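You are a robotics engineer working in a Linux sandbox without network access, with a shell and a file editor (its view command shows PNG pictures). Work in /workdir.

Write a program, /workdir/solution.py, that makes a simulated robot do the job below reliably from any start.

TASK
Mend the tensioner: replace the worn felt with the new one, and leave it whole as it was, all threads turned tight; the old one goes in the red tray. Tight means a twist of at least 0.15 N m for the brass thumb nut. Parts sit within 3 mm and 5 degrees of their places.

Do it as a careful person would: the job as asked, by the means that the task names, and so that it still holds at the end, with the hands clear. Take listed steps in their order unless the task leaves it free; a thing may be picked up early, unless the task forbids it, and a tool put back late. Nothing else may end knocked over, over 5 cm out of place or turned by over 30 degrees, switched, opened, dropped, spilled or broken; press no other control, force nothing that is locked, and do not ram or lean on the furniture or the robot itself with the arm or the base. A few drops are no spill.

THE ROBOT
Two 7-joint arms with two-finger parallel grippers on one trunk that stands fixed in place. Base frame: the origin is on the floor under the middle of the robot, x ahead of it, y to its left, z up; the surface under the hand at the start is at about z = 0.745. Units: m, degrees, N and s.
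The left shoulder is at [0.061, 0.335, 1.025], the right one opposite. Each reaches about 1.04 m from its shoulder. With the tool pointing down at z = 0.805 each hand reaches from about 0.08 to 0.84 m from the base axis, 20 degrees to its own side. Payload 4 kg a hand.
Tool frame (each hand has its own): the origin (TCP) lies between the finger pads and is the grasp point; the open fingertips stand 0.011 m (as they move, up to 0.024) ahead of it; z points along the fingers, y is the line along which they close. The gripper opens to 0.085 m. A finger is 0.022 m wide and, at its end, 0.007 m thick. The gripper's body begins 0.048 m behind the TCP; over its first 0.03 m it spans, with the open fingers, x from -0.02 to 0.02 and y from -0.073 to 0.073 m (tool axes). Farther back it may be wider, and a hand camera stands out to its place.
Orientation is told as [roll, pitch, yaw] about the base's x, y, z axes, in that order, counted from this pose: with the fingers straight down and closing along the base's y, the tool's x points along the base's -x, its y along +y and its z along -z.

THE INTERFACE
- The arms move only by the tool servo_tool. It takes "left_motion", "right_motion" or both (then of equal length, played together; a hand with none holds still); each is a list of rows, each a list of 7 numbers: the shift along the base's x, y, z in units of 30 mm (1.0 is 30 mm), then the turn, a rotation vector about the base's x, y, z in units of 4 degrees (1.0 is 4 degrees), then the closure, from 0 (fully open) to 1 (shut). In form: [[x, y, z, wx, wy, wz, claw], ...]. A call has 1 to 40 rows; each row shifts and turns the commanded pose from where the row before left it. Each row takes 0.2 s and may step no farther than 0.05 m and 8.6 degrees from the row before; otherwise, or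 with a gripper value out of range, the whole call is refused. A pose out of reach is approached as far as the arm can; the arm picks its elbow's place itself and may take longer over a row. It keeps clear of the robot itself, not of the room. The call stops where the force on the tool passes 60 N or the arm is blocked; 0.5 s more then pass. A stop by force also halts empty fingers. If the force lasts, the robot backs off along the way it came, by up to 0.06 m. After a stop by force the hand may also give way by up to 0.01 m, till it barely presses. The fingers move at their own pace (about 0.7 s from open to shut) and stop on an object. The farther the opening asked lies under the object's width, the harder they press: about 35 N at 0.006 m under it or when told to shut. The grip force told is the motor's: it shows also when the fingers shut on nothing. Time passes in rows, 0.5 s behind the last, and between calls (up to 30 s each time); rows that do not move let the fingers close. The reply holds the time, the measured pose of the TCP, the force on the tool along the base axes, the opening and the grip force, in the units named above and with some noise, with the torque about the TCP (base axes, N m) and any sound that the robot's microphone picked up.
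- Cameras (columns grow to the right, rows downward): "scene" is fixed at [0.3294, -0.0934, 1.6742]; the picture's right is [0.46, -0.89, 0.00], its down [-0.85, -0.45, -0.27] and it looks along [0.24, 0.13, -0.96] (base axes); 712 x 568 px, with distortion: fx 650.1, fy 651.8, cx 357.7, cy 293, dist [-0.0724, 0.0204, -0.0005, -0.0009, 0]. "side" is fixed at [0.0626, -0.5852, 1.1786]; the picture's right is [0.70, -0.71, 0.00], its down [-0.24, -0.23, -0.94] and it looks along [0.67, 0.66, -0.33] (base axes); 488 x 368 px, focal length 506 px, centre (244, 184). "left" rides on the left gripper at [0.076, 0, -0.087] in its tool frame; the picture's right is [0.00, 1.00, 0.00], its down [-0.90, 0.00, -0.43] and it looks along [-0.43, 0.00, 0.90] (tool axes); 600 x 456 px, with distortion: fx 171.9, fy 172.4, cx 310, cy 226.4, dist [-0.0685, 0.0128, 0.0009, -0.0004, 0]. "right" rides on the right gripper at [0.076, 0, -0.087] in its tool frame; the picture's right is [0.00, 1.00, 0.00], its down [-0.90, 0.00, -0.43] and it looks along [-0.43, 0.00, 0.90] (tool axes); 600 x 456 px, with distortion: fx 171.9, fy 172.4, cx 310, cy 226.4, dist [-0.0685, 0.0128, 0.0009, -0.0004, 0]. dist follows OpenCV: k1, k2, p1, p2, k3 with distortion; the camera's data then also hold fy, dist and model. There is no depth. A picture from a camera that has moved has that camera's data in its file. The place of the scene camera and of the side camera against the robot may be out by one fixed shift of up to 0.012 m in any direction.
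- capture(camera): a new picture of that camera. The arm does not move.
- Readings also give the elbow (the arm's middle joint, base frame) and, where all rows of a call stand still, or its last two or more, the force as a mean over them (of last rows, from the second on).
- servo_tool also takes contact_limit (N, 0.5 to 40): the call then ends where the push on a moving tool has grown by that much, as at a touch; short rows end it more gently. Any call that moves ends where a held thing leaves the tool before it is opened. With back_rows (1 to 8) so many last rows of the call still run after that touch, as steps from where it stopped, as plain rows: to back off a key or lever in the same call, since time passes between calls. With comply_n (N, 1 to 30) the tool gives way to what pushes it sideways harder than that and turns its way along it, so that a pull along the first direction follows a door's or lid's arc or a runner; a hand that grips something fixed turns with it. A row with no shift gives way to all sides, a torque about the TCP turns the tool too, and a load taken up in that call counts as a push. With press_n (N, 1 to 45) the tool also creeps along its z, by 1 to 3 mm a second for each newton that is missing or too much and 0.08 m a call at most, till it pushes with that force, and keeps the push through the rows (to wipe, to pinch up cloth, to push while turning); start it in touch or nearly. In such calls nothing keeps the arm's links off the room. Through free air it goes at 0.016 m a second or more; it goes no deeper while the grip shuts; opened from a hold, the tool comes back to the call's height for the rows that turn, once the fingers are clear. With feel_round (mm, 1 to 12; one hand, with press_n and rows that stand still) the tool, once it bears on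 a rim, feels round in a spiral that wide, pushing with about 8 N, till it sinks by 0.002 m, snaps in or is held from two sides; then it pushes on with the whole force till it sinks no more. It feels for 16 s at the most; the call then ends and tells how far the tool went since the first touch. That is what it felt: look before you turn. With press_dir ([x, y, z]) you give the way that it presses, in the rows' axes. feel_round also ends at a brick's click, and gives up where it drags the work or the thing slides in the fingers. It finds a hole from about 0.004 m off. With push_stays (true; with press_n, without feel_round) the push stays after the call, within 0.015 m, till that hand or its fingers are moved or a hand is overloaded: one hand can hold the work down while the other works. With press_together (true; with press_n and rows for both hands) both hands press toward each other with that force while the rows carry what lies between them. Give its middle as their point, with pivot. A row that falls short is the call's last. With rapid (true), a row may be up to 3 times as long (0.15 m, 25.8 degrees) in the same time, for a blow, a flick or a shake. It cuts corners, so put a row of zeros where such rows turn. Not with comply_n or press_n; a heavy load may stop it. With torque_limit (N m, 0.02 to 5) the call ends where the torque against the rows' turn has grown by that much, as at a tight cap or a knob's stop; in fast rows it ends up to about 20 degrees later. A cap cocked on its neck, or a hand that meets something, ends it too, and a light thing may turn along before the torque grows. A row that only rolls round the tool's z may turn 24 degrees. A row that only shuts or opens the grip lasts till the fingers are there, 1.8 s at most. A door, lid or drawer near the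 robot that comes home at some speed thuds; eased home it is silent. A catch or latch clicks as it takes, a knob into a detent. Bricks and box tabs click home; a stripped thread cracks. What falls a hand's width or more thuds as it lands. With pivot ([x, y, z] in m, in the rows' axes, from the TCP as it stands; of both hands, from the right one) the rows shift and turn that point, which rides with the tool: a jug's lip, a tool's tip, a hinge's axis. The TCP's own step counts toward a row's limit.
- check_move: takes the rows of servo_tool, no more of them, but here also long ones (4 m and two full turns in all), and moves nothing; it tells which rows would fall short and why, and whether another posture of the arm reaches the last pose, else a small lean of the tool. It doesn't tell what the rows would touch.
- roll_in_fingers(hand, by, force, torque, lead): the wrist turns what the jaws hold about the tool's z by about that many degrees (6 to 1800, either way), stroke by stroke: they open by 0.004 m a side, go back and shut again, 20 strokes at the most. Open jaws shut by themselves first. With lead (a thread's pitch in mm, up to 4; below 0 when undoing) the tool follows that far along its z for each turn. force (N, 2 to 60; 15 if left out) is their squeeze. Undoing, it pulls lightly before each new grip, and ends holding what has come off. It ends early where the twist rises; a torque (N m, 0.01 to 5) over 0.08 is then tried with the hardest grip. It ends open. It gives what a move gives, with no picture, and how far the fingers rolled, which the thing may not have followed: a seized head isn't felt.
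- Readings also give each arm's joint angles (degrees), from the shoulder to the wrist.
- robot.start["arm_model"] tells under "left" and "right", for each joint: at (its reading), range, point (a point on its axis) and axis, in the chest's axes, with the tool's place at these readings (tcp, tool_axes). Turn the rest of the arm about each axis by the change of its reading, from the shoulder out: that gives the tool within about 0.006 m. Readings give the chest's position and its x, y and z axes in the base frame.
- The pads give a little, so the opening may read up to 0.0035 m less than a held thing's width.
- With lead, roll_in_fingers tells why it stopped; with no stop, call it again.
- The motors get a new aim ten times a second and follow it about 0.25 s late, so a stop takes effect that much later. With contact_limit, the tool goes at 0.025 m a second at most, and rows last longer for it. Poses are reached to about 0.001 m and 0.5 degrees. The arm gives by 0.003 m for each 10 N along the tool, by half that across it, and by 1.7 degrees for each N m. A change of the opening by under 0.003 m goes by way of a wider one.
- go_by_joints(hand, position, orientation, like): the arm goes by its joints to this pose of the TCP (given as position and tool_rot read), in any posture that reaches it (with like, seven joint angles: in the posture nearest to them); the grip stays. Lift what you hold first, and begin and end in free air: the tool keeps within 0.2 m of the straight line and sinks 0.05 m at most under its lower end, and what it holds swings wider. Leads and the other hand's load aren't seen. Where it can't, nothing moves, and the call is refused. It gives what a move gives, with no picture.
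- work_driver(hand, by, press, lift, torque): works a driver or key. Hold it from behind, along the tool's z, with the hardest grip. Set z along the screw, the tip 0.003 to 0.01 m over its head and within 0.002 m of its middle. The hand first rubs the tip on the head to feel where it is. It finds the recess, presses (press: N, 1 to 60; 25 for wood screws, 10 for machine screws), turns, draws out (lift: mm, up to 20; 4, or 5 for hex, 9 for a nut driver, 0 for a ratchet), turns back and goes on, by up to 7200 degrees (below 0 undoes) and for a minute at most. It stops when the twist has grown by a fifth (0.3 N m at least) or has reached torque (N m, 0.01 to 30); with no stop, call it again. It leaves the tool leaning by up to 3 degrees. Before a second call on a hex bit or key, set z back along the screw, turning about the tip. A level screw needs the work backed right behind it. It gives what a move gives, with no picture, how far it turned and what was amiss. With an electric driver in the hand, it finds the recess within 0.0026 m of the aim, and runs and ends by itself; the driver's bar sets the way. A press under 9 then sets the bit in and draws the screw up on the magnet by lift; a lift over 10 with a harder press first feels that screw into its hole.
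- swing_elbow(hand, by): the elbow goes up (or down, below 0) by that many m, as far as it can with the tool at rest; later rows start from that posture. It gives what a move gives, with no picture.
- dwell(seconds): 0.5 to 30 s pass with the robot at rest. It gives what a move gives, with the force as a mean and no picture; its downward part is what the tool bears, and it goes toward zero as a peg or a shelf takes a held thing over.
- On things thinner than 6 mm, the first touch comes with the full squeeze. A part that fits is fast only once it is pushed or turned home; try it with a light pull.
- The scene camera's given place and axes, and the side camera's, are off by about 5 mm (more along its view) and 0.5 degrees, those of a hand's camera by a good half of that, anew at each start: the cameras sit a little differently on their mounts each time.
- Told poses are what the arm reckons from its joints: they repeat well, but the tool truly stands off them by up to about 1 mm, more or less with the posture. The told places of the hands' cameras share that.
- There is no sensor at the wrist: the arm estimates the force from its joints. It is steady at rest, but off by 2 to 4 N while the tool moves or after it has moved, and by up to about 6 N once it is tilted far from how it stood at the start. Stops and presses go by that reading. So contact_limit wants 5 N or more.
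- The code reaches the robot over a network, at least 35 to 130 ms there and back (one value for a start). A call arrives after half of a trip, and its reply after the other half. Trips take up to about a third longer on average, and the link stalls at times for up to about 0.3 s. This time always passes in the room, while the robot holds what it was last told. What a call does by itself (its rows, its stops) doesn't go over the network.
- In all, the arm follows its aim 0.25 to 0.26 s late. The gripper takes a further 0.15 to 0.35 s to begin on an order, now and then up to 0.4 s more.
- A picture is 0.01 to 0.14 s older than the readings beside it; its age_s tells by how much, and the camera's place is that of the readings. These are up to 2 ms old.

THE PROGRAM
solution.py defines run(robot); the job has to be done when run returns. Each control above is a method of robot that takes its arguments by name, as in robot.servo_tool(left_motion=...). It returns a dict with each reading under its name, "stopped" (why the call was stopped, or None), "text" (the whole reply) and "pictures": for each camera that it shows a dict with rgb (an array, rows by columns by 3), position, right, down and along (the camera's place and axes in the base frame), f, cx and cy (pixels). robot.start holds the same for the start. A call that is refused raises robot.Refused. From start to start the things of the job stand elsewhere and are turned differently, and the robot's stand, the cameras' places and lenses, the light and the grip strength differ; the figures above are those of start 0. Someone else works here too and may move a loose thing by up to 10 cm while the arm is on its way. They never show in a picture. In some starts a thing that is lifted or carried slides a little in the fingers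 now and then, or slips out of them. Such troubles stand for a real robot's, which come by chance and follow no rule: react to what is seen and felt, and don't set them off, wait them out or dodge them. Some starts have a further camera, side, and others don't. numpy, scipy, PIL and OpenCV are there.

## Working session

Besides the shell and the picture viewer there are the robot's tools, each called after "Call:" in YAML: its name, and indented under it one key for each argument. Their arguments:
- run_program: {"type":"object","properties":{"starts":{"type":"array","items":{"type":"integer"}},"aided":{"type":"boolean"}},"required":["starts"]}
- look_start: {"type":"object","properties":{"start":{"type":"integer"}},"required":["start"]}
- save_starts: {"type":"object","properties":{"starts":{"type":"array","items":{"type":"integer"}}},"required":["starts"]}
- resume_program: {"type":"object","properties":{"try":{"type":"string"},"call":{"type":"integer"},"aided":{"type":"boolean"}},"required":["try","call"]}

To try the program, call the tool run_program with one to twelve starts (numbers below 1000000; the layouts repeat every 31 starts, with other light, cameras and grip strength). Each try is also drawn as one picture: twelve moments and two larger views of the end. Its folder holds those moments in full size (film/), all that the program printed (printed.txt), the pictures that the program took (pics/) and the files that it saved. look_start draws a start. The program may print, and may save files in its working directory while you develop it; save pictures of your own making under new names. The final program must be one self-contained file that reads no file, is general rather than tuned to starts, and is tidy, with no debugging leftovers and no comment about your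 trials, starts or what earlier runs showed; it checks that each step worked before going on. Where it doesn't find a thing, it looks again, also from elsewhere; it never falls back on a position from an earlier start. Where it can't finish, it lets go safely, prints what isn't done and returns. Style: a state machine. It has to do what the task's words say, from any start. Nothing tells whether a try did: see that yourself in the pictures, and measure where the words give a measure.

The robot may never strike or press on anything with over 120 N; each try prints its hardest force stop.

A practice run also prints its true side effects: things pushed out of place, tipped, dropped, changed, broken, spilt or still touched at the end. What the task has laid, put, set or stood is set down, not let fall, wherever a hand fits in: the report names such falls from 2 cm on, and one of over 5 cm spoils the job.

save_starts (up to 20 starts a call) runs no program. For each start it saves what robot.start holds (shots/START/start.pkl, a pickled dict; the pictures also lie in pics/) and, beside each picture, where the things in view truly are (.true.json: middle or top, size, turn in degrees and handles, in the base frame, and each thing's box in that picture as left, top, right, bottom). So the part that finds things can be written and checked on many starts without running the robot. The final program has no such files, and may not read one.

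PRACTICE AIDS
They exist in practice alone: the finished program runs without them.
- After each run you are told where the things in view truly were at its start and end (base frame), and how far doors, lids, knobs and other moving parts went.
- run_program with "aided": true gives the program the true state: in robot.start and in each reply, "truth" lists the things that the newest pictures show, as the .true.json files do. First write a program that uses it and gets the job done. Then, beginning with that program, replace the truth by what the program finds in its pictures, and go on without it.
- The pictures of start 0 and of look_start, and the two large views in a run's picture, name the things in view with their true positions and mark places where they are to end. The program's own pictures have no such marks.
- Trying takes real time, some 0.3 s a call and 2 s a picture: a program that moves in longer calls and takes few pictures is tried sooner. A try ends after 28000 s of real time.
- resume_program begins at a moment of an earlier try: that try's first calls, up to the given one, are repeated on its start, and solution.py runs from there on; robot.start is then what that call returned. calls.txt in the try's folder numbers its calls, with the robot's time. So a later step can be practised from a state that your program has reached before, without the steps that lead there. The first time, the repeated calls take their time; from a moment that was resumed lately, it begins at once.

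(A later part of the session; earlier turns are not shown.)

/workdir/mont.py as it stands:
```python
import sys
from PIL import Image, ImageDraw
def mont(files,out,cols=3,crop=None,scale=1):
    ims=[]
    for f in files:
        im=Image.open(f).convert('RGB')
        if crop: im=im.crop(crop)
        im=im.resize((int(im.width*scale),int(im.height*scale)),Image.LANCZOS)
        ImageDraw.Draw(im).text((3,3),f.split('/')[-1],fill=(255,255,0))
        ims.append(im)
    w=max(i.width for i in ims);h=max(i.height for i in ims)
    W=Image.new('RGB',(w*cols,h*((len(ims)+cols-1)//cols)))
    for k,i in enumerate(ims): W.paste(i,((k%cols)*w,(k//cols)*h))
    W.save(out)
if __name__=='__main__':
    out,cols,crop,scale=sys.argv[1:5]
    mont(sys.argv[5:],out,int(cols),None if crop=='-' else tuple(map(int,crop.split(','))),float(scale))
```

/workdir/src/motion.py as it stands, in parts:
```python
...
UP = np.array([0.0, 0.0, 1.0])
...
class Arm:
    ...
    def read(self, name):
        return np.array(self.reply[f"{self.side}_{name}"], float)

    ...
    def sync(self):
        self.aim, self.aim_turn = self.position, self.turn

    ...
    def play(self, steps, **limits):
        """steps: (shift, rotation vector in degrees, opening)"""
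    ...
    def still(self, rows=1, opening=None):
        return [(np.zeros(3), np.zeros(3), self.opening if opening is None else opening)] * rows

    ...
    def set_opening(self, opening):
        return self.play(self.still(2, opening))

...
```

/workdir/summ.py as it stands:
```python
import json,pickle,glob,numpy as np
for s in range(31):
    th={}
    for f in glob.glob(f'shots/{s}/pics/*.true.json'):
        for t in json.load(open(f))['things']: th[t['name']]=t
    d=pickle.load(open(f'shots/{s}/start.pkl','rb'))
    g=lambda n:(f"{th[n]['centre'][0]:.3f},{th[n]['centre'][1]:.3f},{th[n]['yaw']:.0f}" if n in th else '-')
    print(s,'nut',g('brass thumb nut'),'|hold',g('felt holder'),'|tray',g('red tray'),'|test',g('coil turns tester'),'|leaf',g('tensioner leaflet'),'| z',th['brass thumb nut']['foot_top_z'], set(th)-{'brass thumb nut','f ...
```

View /workdir/v/a.png

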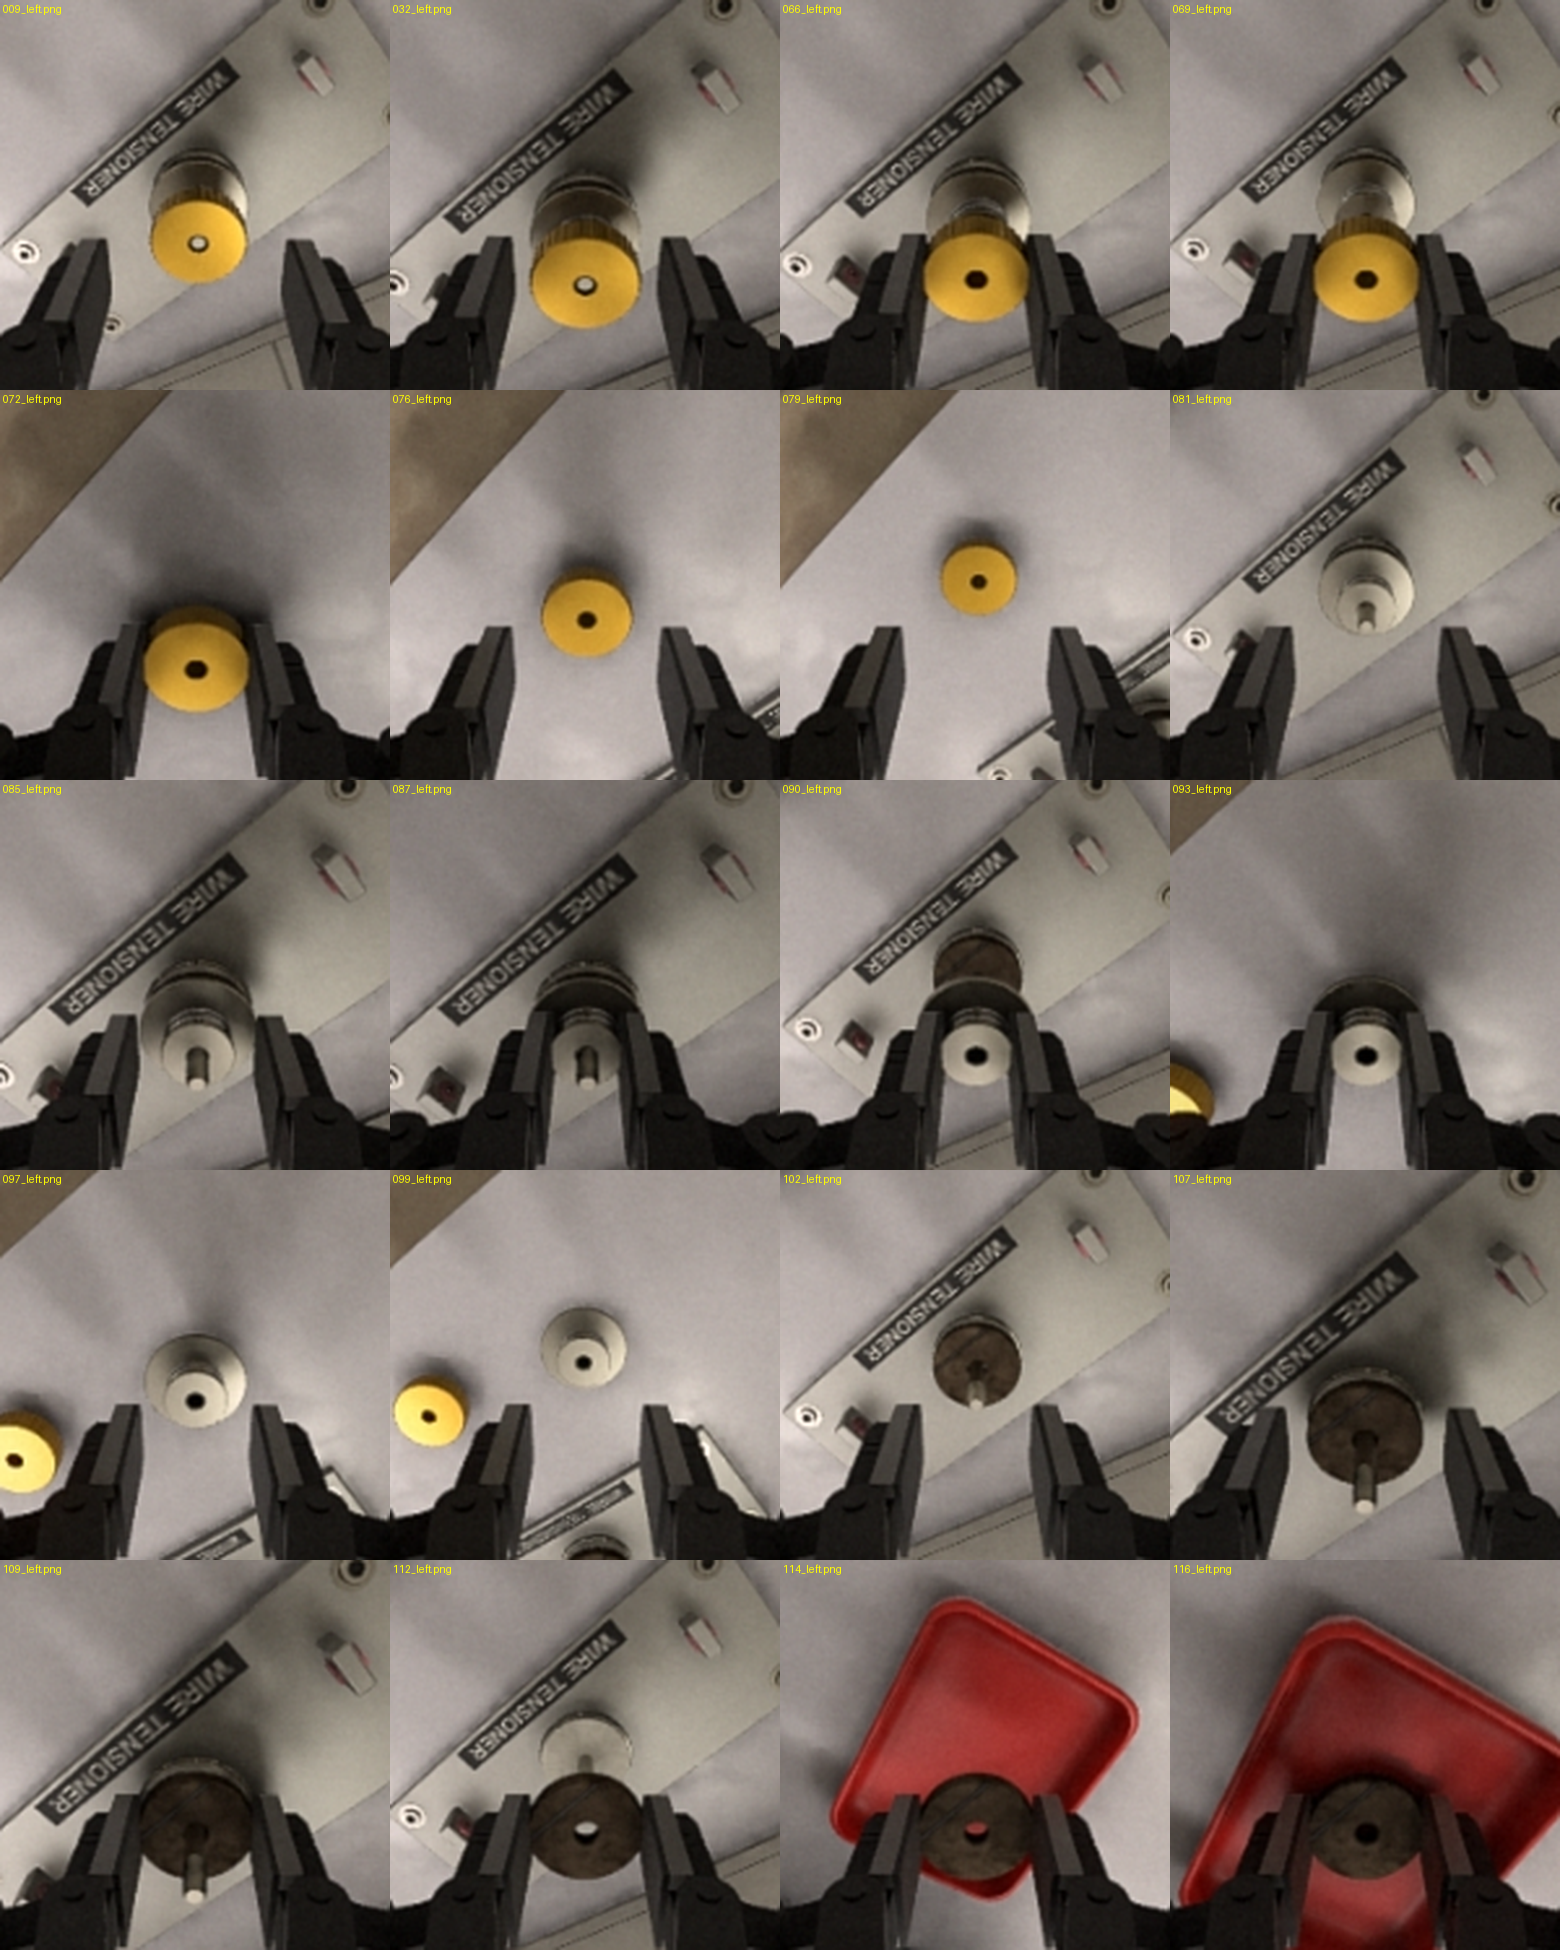

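View /workdir/v/b.png

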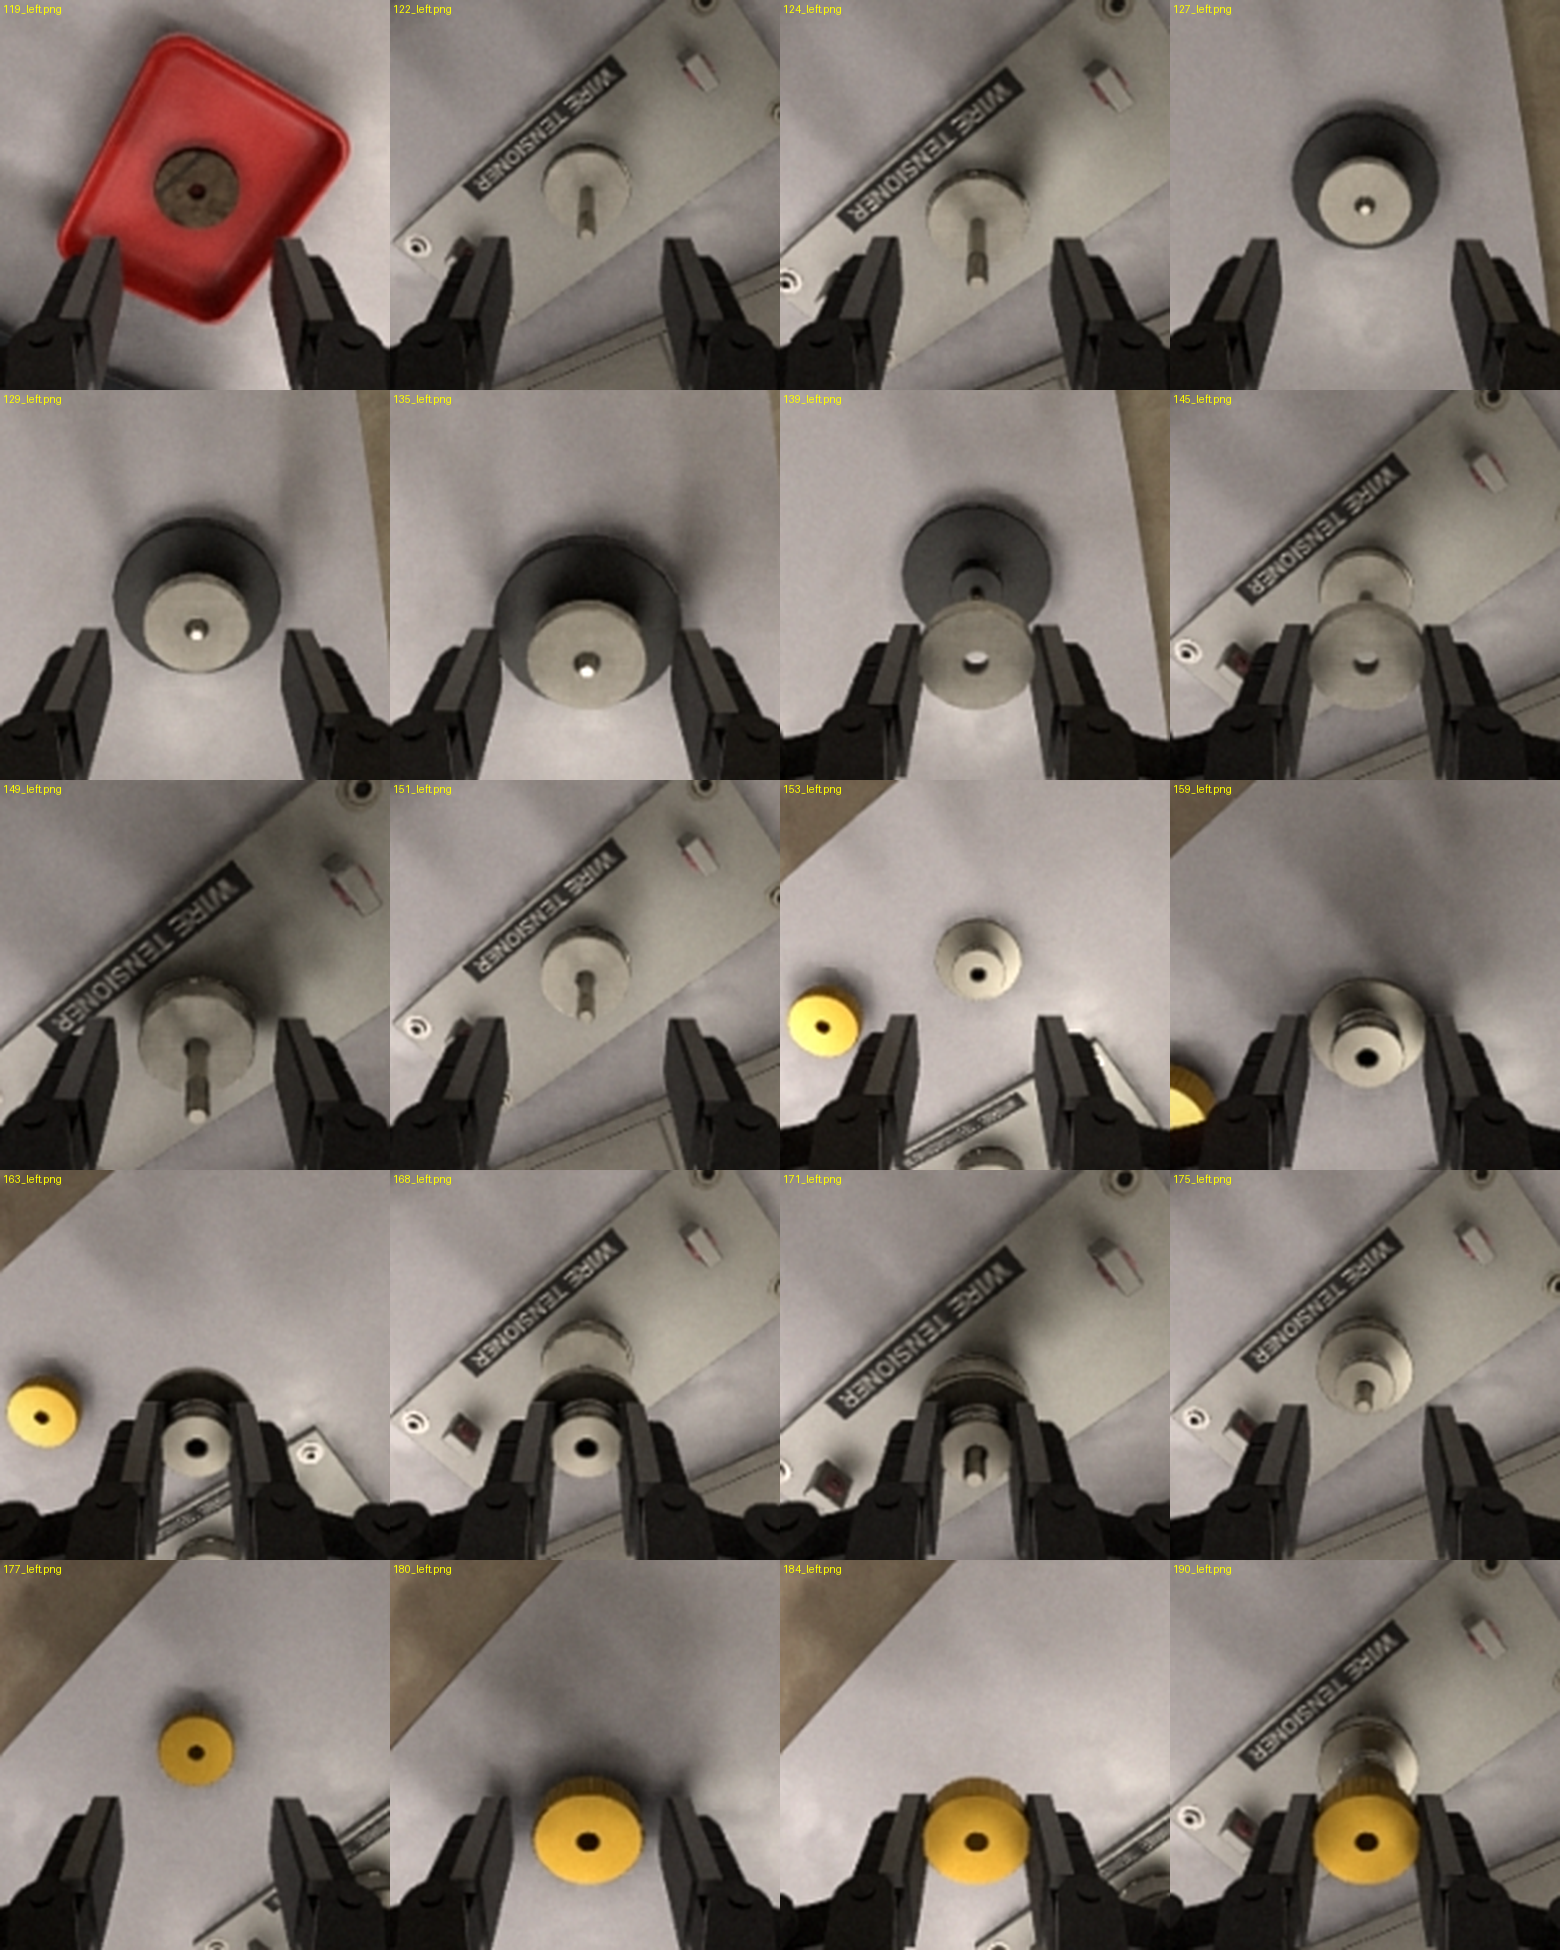

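```bash
cd /workdir; python3 mont.py v/a.png 5 - 0.45 $(for s in $(seq 0 29); do echo shots/$s/pics/000_scene.png; done); python3 summ.py; cat shots/3/pics/000_scene.true.json | head -c 2500
```

```text
0 nut 0.670,0.010,-90 |hold 0.614,0.238,-72 |tray 0.620,-0.220,-90 |test 0.615,-0.442,0 |leaf 0.841,0.012,-87 | z [0.78, 0.793] 
1 nut 0.720,0.060,-90 |hold 0.702,0.292,-104 |tray 0.670,-0.170,-90 |test 0.665,-0.393,0 |leaf - | z [0.78, 0.793] 
2 nut 0.720,0.060,-90 |hold 0.686,0.207,-63 |tray 0.630,0.055,-94 |test 0.665,-0.393,0 |leaf 0.886,0.115,-82 | z [0.78, 0.793] 
3 nut 0.720,0.060,-90 |hold 0.698,0.235,-61 |tray 0.670,-0.170,-90 |test 0.665,-0.393,0 |leaf - | z [0.78, 0.793] 
4 nut 0.620,0.160,-90 |hold 0.673,0.411,-103 |tray 0.570,-0.070,-90 |test 0.565,-0.292,0 |leaf - | z [0.78, 0.793] 
5 nut 0.670,0.110,-90 |hold 0.630,0.289,-59 |tray 0.620,-0.120,-90 |test 0.615,-0.343,0 |leaf - | z [0.78, 0.793] 
6 nut 0.693,-0.254,-135 |hold 0.784,-0.015,-103 |tray 0.706,-0.106,120 |test 0.334,-0.536,-45 |leaf 0.872,-0.323,-134 | z [0.78, 0.793] 
7 nut 0.620,0.060,-90 |hold 0.582,0.290,-66 |tray 0.570,-0.170,-90 |test 0.565,-0.393,0 |leaf - | z [0.78, 0.793] 
8 nut 0.670,0.010,-90 |hold 0.691,0.188,-86 |tray 0.620,-0.220,-90 |test 0.615,-0.442,0 |leaf - | z [0.78, 0.793] 
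9 nut 0.720,0.110,-90 |hold 0.658,0.296,-99 |tray 0.670,-0.120,-90 |test 0.665,-0.343,0 |leaf - | z [0.78, 0.793] 
10 nut 0.670,0.010,-90 |hold 0.571,0.222,-85 |tray 0.620,-0.220,-90 |test 0.615,-0.442,0 |leaf 0.846,0.053,-96 | z [0.78, 0.793] 
11 nut 0.670,0.160,-90 |hold 0.601,0.413,-68 |tray 0.620,-0.070,-90 |test 0.615,-0.292,0 |leaf 0.853,0.186,-101 | z [0.78, 0.793] 
12 nut 0.670,0.160,-90 |hold 0.583,0.422,-99 |tray 0.571,0.222,-91 |test - |leaf - | z [0.78, 0.793] 
13 nut 0.720,0.060,-90 |hold 0.667,0.282,-124 |tray 0.670,-0.170,-90 |test 0.665,-0.392,0 |leaf - | z [0.78, 0.793] 
14 nut 0.720,0.060,-90 |hold 0.605,0.216,-81 |tray 0.622,0.045,-128 |test 0.665,-0.393,0 |leaf - | z [0.78, 0.793] 
15 nut 0.670,0.010,-90 |hold 0.563,0.117,-115 |tray 0.620,-0.220,-90 |test 0.615,-0.442,0 |leaf - | z [0.78, 0.793] 
16 nut 0.720,0.060,-90 |hold 0.696,0.218,-80 |tray 0.670,-0.170,-90 |test 0.665,-0.393,0 |leaf - | z [0.78, 0.793] 
17 nut 0.720,0.160,-90 |hold 0.646,0.344,-111 |tray 0.670,-0.070,-90 |test 0.665,-0.293,0 |leaf - | z [0.78, 0.793] 
18 nut 0.720,0.160,-90 |hold 0.610,0.426,-90 |tray 0.670,-0.070,-90 |test 0.665,-0.293,0 |leaf - | z [0.78, 0.793] 
19 nut 0.620,0.110,-90 |hold 0.579,0.350,-105 |tray 0.570,-0.120,-90 |test 0.565,-0.343,0 |leaf 0.876,0.177,-87 | z [0.78, 0.793] 
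20 nut 0.670,0.110,-90 |hold 0.589,0.308,-59 |tray 0.620,-0.120,-90 |test 0.615,-0.343,0 |leaf - | z [0.78, 0.793] 
21 nut 0.670,0.110,-90 |hold 0.653,0.285,-86 |tray 0.620,-0.120,-90 |test 0.615,-0.342,0 |leaf - | z [0.78, 0.793] 
22 nut 0.670,0.160,-90 |hold 0.652,0.377,-74 |tray 0.620,-0.070,-90 |test 0.615,-0.293,0 |leaf 0.892,0.179,-96 | z [0.78, 0.793] 
23 nut 0.670,0.110,-90 |hold 0.643,0.325,-93 |tray 0.620,-0.120,-90 |test 0.615,-0.343,0 |leaf - | z [0.78, 0.793] 
24 nut 0.620,0.160,-90 |hold 0.608,0.331,-126 |tray 0.570,-0.070,-90 |test 0.565,-0.293,0 |leaf 0.797,0.143,-93 | z [0.78, 0.793] 
25 nut 0.720,0.060,-90 |hold 0.740,0.271,-112 |tray 0.623,0.047,107 |test 0.665,-0.392,0 |leaf - | z [0.78, 0.793] 
26 nut 0.670,0.010,-90 |hold 0.577,0.249,-65 |tray 0.571,0.111,41 |test 0.615,-0.442,0 |leaf - | z [0.78, 0.793] 
27 nut 0.720,0.060,-90 |hold 0.669,0.293,-118 |tray 0.670,-0.170,-90 |test 0.665,-0.393,0 |leaf - | z [0.78, 0.793] 
28 nut 0.693,-0.255,-135 |hold - |tray - |test 0.334,-0.536,-45 |leaf 0.830,-0.384,-144 | z [0.78, 0.793] 
29 nut 0.720,0.060,-90 |hold 0.605,0.324,-80 |tray 0.670,-0.170,-90 |test 0.665,-0.393,0 |leaf - | z [0.78, 0.793] 
30 nut 0.720,0.060,-90 |hold - |tray 0.670,-0.170,-90 |test 0.665,-0.393,0 |leaf - | z [0.78, 0.793] 
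{"time_s": 0.0, "things": [{"name": "new felt", "centre": [0.698, 0.235, 0.766], "size": [0.034, 0.034, 0.006], "yaw": -61.0, "tilt": 0, "foot_top_z": [0.763, 0.769], "box": [231, 364, 251, 377]}, {"name": "sprung pressure disc", "centre": [0.72, 0.06, 0.772], "size": [0.036, 0.036, 0.015], "yaw": -90.0, "tilt": 0, "foot_top_z": [0.765, 0.78], "box": [308, 303, 328, 319]}, {"name": "brass thumb nut", "centre": [0.72, 0.06, 0.786], "size": [0.03, 0.03, 0.013], "yaw": -90.0, "tilt": 0, "foot_top_z": [0.78, 0.793], "box": [309, 296, 326, 315]}, {"name": "worn felt", "centre": [0.72, 0.06, 0.762], "size": [0.034, 0.034, 0.006], "yaw": -90.0, "tilt": 0, "foot_top_z": [0.759, 0.765]}, {"name": "scrap dish", "top": [0.67, -0.17, 0.749], "size": [0.094, 0.074], "yaw": -90.0}, {"name": "red tray", "centre": [0.67, -0.17, 0.755], "size": [0.1, 0.08, 0.02], "yaw": -90.0, "tilt": 0, "foot_top_z": [0.745, 0.765], "box": [406, 236, 471, 296]}, {"name": "coil turns tester", "centre": [0.665, -0.393, 0.802], "size": [0.17, 0.225, 0.115], "yaw": 0.0, "tilt": 0, "foot_top_z": [0.745, 0.86], "box": [460, 140, 608, 253]}, {"name": "felt holder", "centre": [0.698, 0.235, 0.759], "size": [0.06, 0.06, 0.028], "yaw": -61.0, "tilt": 0, "foot_top_z": [0.745, 0.773], "box": [225, 359, 257, 378]}]}
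```

View /workdir/v/a.png

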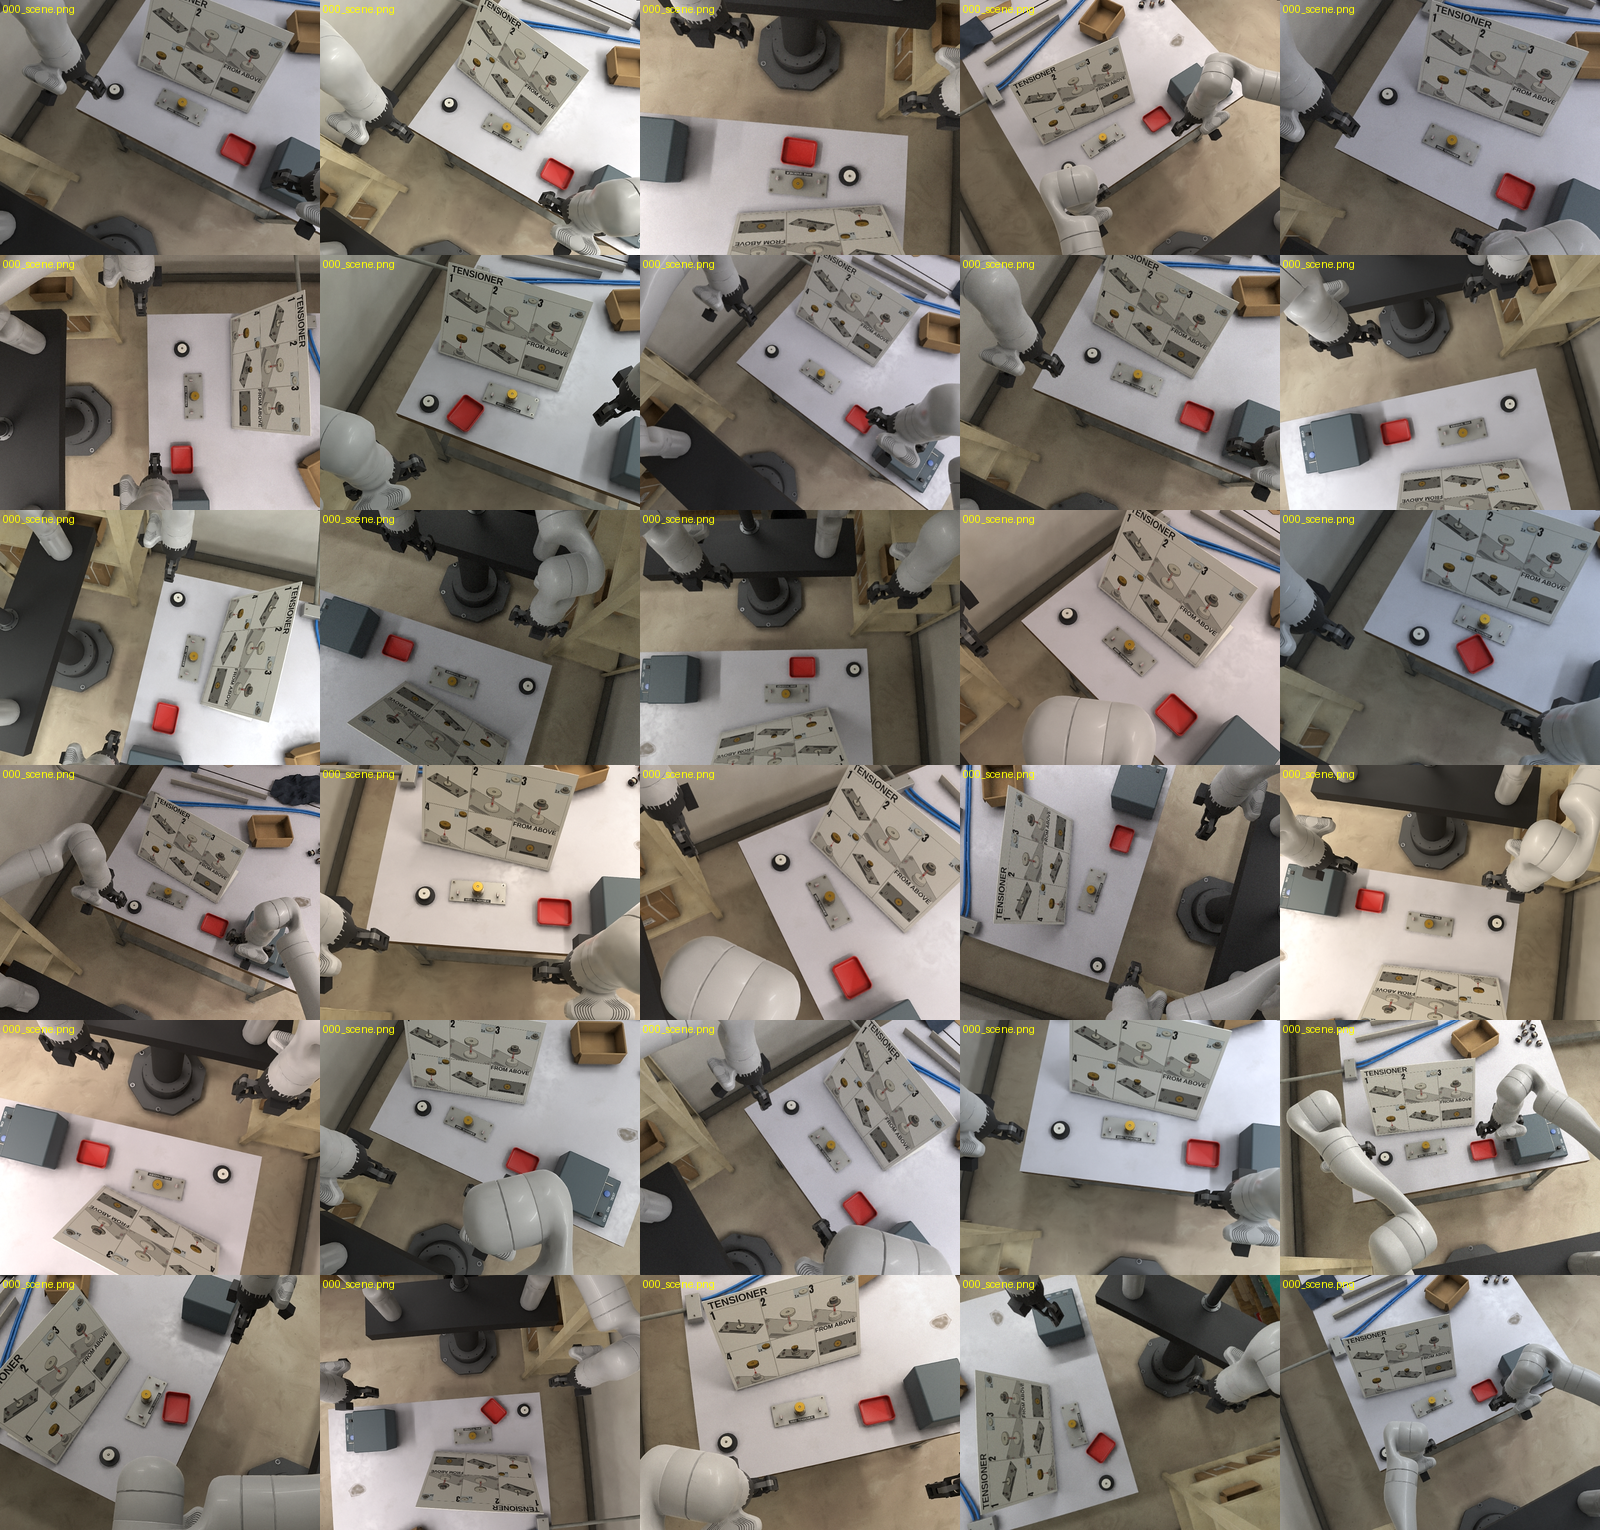

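```bash
cd /workdir; tail -8 runs/009_start11/calls.txt; grep "play14\|play15\|play16" runs/008_start6/printed.txt | head -3 | cut -c1-200; grep joints runs/008_start6/printed.txt | cut -c1-220; cat > src/t_tight.py <<'EOF'

def run(robot):
    a=Arm.__new__(Arm); a.robot=robot; a.side='left'; a.reply=robot.start; a.opening=0.044; a.sync()
    a.log=lambda t:None
    o=np.zeros(3); O,C=0.039,0.02
    def yaw():
        r=robot.capture(camera='left')
        return [t['yaw'] for t in r.get('truth',[]) if t['name'] in('brass thumb nut',)]
    def tz(n=4):
        v=[]
        for _ in range(n):
            a.play(a.still(1)); v.append(a.read('torque')[2])
        return round(float(np.mean(v)),2)
    def sounds(): return [l for l in a.reply['text'].split('\n') if not l.startswith(('left_', 'right_', 'clock', 'chest'))]
    a.play([(o,-20*UP,O)]*3)
    print('free',tz(),yaw())
    a.set_opening(C); print('grip',tz())
    for sign,n in ((1,10),(-1,16)):
        for k in range(n):
            a.play([(o,sign*3*UP,C)]); s=sounds()
            print(sign,a.read('tool_rot')[2],tz(2),yaw() if k%2 else '',s or '')
    a.set_opening(O); print('free',tz(),yaw())
EOF
cat src/motion.py src/t_tight.py > solution.py
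```

```text
214 386.0 s servo_tool
215 386.0 s capture
216 387.2 s servo_tool
217 389.1 s servo_tool
218 401.1 s roll_in_fingers
219 401.1 s capture
220 412.8 s roll_in_fingers
221 412.9 s capture
  52.4 play15  p [0.693, -0.2546, 0.8047] e [ 0.  -0.6 -2.2] r [-0.2, -0.1, -17.5] F [1.3, -0.9, -4.5] Tz -0.12 g 0.03 31.5 el -0.35 q7 144.0 
  58.5 play16  p [0.693, -0.2545, 0.8059] e [ 0.  -0.5 -1.3] r [-0.2, 0.1, -17.8] F [-0.9, -1.1, -4.3] Tz -0.12 g 0.03 31.8 el -0.35 q7 143.9 
  64.5 play16  p [0.6932, -0.2546, 0.8054] e [ 0.2 -0.6 -2.1] r [-0.2, -0.2, -17.5] F [2.7, -0.7, -4.2] Tz -0.14 g 0.03 31.3 el -0.35 q7 143.9 
  16.9 joints [ -7.  42. -27.  71.  19.  71. 142.] 3.3e-13 p [0.6134, -0.2644, 0.93] e [-0.2 -0.3  0. ] r [-0.1, 0.0, -17.9] F [-0.1, 0.6, -1.1] Tz 0.05 g 0.0851 0.0 el -0.38 q7 141.5 
  24.6 joints [ -2.  58. -22.  57.  20.  68.  75.] 5.2e-10 p [0.6928, -0.2542, 0.8245] e [-0.2 -0.2 -0.5] r [-0.1, 0.0, -87.6] F [-0.6, 0.5, 0.4] Tz 0.05 g 0.0505 0.0 el -0.35 q7 75.2 
  29.7 joints [ -2.  58. -22.  57.  20.  68.   5.] 3.6e-10 p [0.693, -0.2541, 0.8246] e [ 0.  -0.1 -0.4] r [-0.2, 0.0, -157.7] F [-0.2, -0.4, -1.0] Tz -0.02 g 0.0505 0.0 el -0.35 q7 5.5 
  38.2 joints [ -2.  58. -22.  57.  20.  68. 145.] 2.2e-13 p [0.6932, -0.254, 0.8248] e [ 0.2  0.  -0.2] r [0.1, -0.1, -17.8] F [-0.2, 0.1, -0.2] Tz 0.16 g 0.0505 0.0 el -0.35 q7 144.3 
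```

Call:
resume_program:
  try: "runs/009_start11"
  call: 219
  aided: true

```text
start 11: the program ran to its end; ended at 474 s after 108 calls; force stops 0; side effects: none; picture: runs/010_start11/film.png
truly, at the start (base frame, m): new felt middle [0.601, 0.413, 0.766], turned -68.0 degrees; sprung pressure disc middle [0.67, 0.16, 0.772], turned -90.0 degrees; brass thumb nut middle [0.67, 0.16, 0.786], turned -90.0 degrees; worn felt middle [0.67, 0.16, 0.762], turned -90.0 degrees; scrap dish top [0.62, -0.07, 0.749], turned -90.0 degrees; felt holder middle [0.601, 0.413, 0.759], turned -68.0 degrees; red tray middle [0.62, -0.07, 0.755], turned -90.0 degrees; coil turns tester middle [0.615, -0.292, 0.802], turned 0.0 degrees; tensioner leaflet middle [0.853, 0.186, 0.878], turned -101.0 degrees
truly, at the end (base frame, m): new felt middle [0.669, 0.16, 0.762], turned -91.0 degrees; sprung pressure disc middle [0.67, 0.161, 0.772], turned -86.0 degrees; brass thumb nut middle [0.67, 0.16, 0.786], turned -120.0 degrees; worn felt middle [0.62, -0.07, 0.752], turned -107.0 degrees; scrap dish top [0.62, -0.07, 0.749], turned -90.0 degrees; tensioner leaflet middle [0.853, 0.186, 0.878], turned -101.0 degrees; red tray middle [0.62, -0.07, 0.755], turned -90.0 degrees; felt holder middle [0.601, 0.413, 0.759], turned -68.0 degrees; tester power slider middle [0.565, -0.37, 0.783], slid to 0.0 (shut 0.0, open 0.018); coil turns tester middle [0.615, -0.292, 0.802], turned 0.0 degrees; blue test button middle [0.639, -0.37, 0.776], slid to -0.0 (shut 0.0, open 0.003)
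truly, parts that move: tester power slider slides from 0 (shut) to 18 (open) mm: 0 at the start, 0 to 0 on the way, 0 at the end; blue test button slides from 0 (shut) to 3 (open) mm: -0 at the start, -0 to -0 on the way, -0 at the end
free -0.09 [-118.0]
grip -0.09
1 -100.6 -0.24  ["left joints allow a turn about the tool's z of: [300.0, -100.0]"]
1 -97.5 -0.33 [-115.0] ["left joints allow a turn about the tool's z of: [300.0, -100.0]"]
1 -94.5 -0.25  ["left joints allow a turn about the tool's z of: [310.0, -90.0]"]
1 -91.4 -0.14 [-109.0] ["left joints allow a turn about the tool's z of: [310.0, -90.0]"]
1 -88.3 -0.12  ["left joints allow a turn about the tool's z of: [310.0, -90.0]"]
1 -85.1 -0.17 [-103.0] ["left joints allow a turn about the tool's z of: [320.0, -90.0]"]
1 -82.1 -0.09  ["left joints allow a turn about the tool's z of: [320.0, -80.0]"]
1 -79.2 -0.17 [-97.0] ["left joints allow a turn about the tool's z of: [320.0, -80.0]"]
1 -76.1 -0.11  ["left joints allow a turn about the tool's z of: [320.0, -80.0]"]
1 -73.0 -0.14 [-90.0] ["left joints allow a turn about the tool's z of: [330.0, -70.0]"]
-1 -75.7 -0.07  ["left joints allow a turn about the tool's z of: [320.0, -80.0]"]
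-1 -78.5 -0.03 [-96.0] ["left joints allow a turn about the tool's z of: [320.0, -80.0]"]
-1 -81.5 0.04  ["left joints allow a turn about the tool's z of: [320.0, -80.0]"]
-1 -84.4 0.01 [-101.0] ["left joints allow a turn about the tool's z of: [320.0, -90.0]"]
-1 -87.2 -0.04  ["left joints allow a turn about the tool's z of: [310.0, -90.0]"]
-1 -90.2 0.02 [-106.0] ["left joints allow a turn about the tool's z of: [310.0, -90.0]"]
-1 -93.2 0.1  ["left joints allow a turn about the tool's z of: [310.0, -90.0]"]
-1 -96.1 0.14 [-111.0] ["left joints allow a turn about the tool's z of: [300.0, -100.0]"]
-1 -99.0 0.15  ["left joints allow a turn about the tool's z of: [300.0, -100.0]"]
-1 -102.5 0.06 [-115.0] ["left joints allow a turn about the tool's z of: [300.0, -100.0]"]
-1 -105.0 0.19  ["left joints allow a turn about the tool's z of: [300.0, -110.0]"]
-1 -107.9 0.21 [-119.0] ["left joints allow a turn about the tool's z of: [290.0, -110.0]"]
-1 -110.9 0.14  ["left joints allow a turn about the tool's z of: [290.0, -110.0]"]
-1 -114.3 -0.01 [-120.0] ["left joints allow a turn about the tool's z of: [290.0, -120.0]"]
-1 -117.1 0.09  ["left joints allow a turn about the tool's z of: [280.0, -120.0]"]
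-1 -120.1 -0.03 [-120.0] ["left joints allow a turn about the tool's z of: [280.0, -120.0]"]
free -0.01 [-120.0]
```

```bash
cd /workdir; cat > src/t_tight.py <<'EOF'

def run(robot):
    a=Arm.__new__(Arm); a.robot=robot; a.side='left'; a.reply=robot.start; a.opening=0.044; a.sync()
    a.log=lambda t:None
    o=np.zeros(3); O,C=0.039,0.02
    def yaw():
        r=robot.capture(camera='left')
        return [t['yaw'] for t in r.get('truth',[]) if t['name'] in('brass thumb nut',)]
    def sounds(): return [l for l in a.reply['text'].split('\n') if not l.startswith(('left', 'right', 'clock', 'chest'))]
    a.play([(o,-20*UP,O)]*3)
    for tq in (0.25,0.35,0.5,0.8,1.5):
        a.set_opening(C); a.play([(o,20*UP,C)]*2); a.play([(o,o,O),(o,-20*UP,O),(o,-20*UP,O)]); y=yaw(); t=a.reply['clock']
        a.reply=robot.roll_in_fingers(hand='left',by=90,force=25,torque=tq,lead=1); a.sync()
        print(tq,y,yaw(),round(a.reply['clock']-t),a.read('tool_rot'),a.position,a.reply['stopped'],sounds())
EOF
cat src/motion.py src/t_tight.py > solution.py
```

```text
(no output)
```

Call:
resume_program:
  try: "runs/009_start11"
  call: 219
  aided: true

```text
start 11: the program ran to its end; ended at 486 s after 31 calls; force stops 0; side effects: none; picture: runs/011_start11/film.png
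truly, at the start (base frame, m): new felt middle [0.601, 0.413, 0.766], turned -68.0 degrees; sprung pressure disc middle [0.67, 0.16, 0.772], turned -90.0 degrees; brass thumb nut middle [0.67, 0.16, 0.786], turned -90.0 degrees; worn felt middle [0.67, 0.16, 0.762], turned -90.0 degrees; scrap dish top [0.62, -0.07, 0.749], turned -90.0 degrees; felt holder middle [0.601, 0.413, 0.759], turned -68.0 degrees; red tray middle [0.62, -0.07, 0.755], turned -90.0 degrees; coil turns tester middle [0.615, -0.292, 0.802], turned 0.0 degrees; tensioner leaflet middle [0.853, 0.186, 0.878], turned -101.0 degrees
truly, at the end (base frame, m): new felt middle [0.669, 0.16, 0.762], turned -91.0 degrees; sprung pressure disc middle [0.67, 0.161, 0.772], turned -86.0 degrees; brass thumb nut middle [0.67, 0.16, 0.786], turned -124.0 degrees; worn felt middle [0.62, -0.07, 0.752], turned -107.0 degrees; scrap dish top [0.62, -0.07, 0.749], turned -90.0 degrees; tensioner leaflet middle [0.853, 0.186, 0.878], turned -101.0 degrees; red tray middle [0.62, -0.07, 0.755], turned -90.0 degrees; felt holder middle [0.601, 0.413, 0.759], turned -68.0 degrees; tester power slider middle [0.565, -0.37, 0.783], slid to 0.0 (shut 0.0, open 0.018); coil turns tester middle [0.615, -0.292, 0.802], turned 0.0 degrees; blue test button middle [0.639, -0.37, 0.776], slid to -0.0 (shut 0.0, open 0.003)
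truly, parts that move: tester power slider slides from 0 (shut) to 18 (open) mm: 0 at the start, 0 to 0 on the way, 0 at the end; blue test button slides from 0 (shut) to 3 (open) mm: -0 at the start, -0 to -0 on the way, -0 at the end
0.25 [-79.0] [-110.0] 14 [-1.000e-01  1.000e-01 -1.281e+02] [0.6702 0.1603 0.7994] the twist at the wrist rose to the torque asked for ['fingers rolled: 11.0', 'strokes: 2', 'stopped: the twist at the wrist rose to the torque asked for']
0.35 [-72.0] [-116.0] 14 [   0.     0.2 -138.3] [0.6699 0.16   0.7998] the twist at the wrist rose to the torque asked for ['fingers rolled: 31.0', 'strokes: 2', 'stopped: the twist at the wrist rose to the torque asked for']
0.5 [-83.0] [-123.0] 17 [   0.     0.4 -171.8] [0.6702 0.1601 0.8003] the twist at the wrist rose to the torque asked for ['fingers rolled: 65.0', 'strokes: 2', 'stopped: the twist at the wrist rose to the torque asked for']
0.8 [-89.0] [-124.0] 9 [-0.3  0.  98.4] [0.67   0.1595 0.8002] None ['fingers rolled: 90.0', 'strokes: 2']
1.5 [-89.0] [-124.0] 8 [ 0.1 -0.4  8.4] [0.6709 0.1601 0.8006] None ['fingers rolled: 90.0', 'strokes: 2']
```

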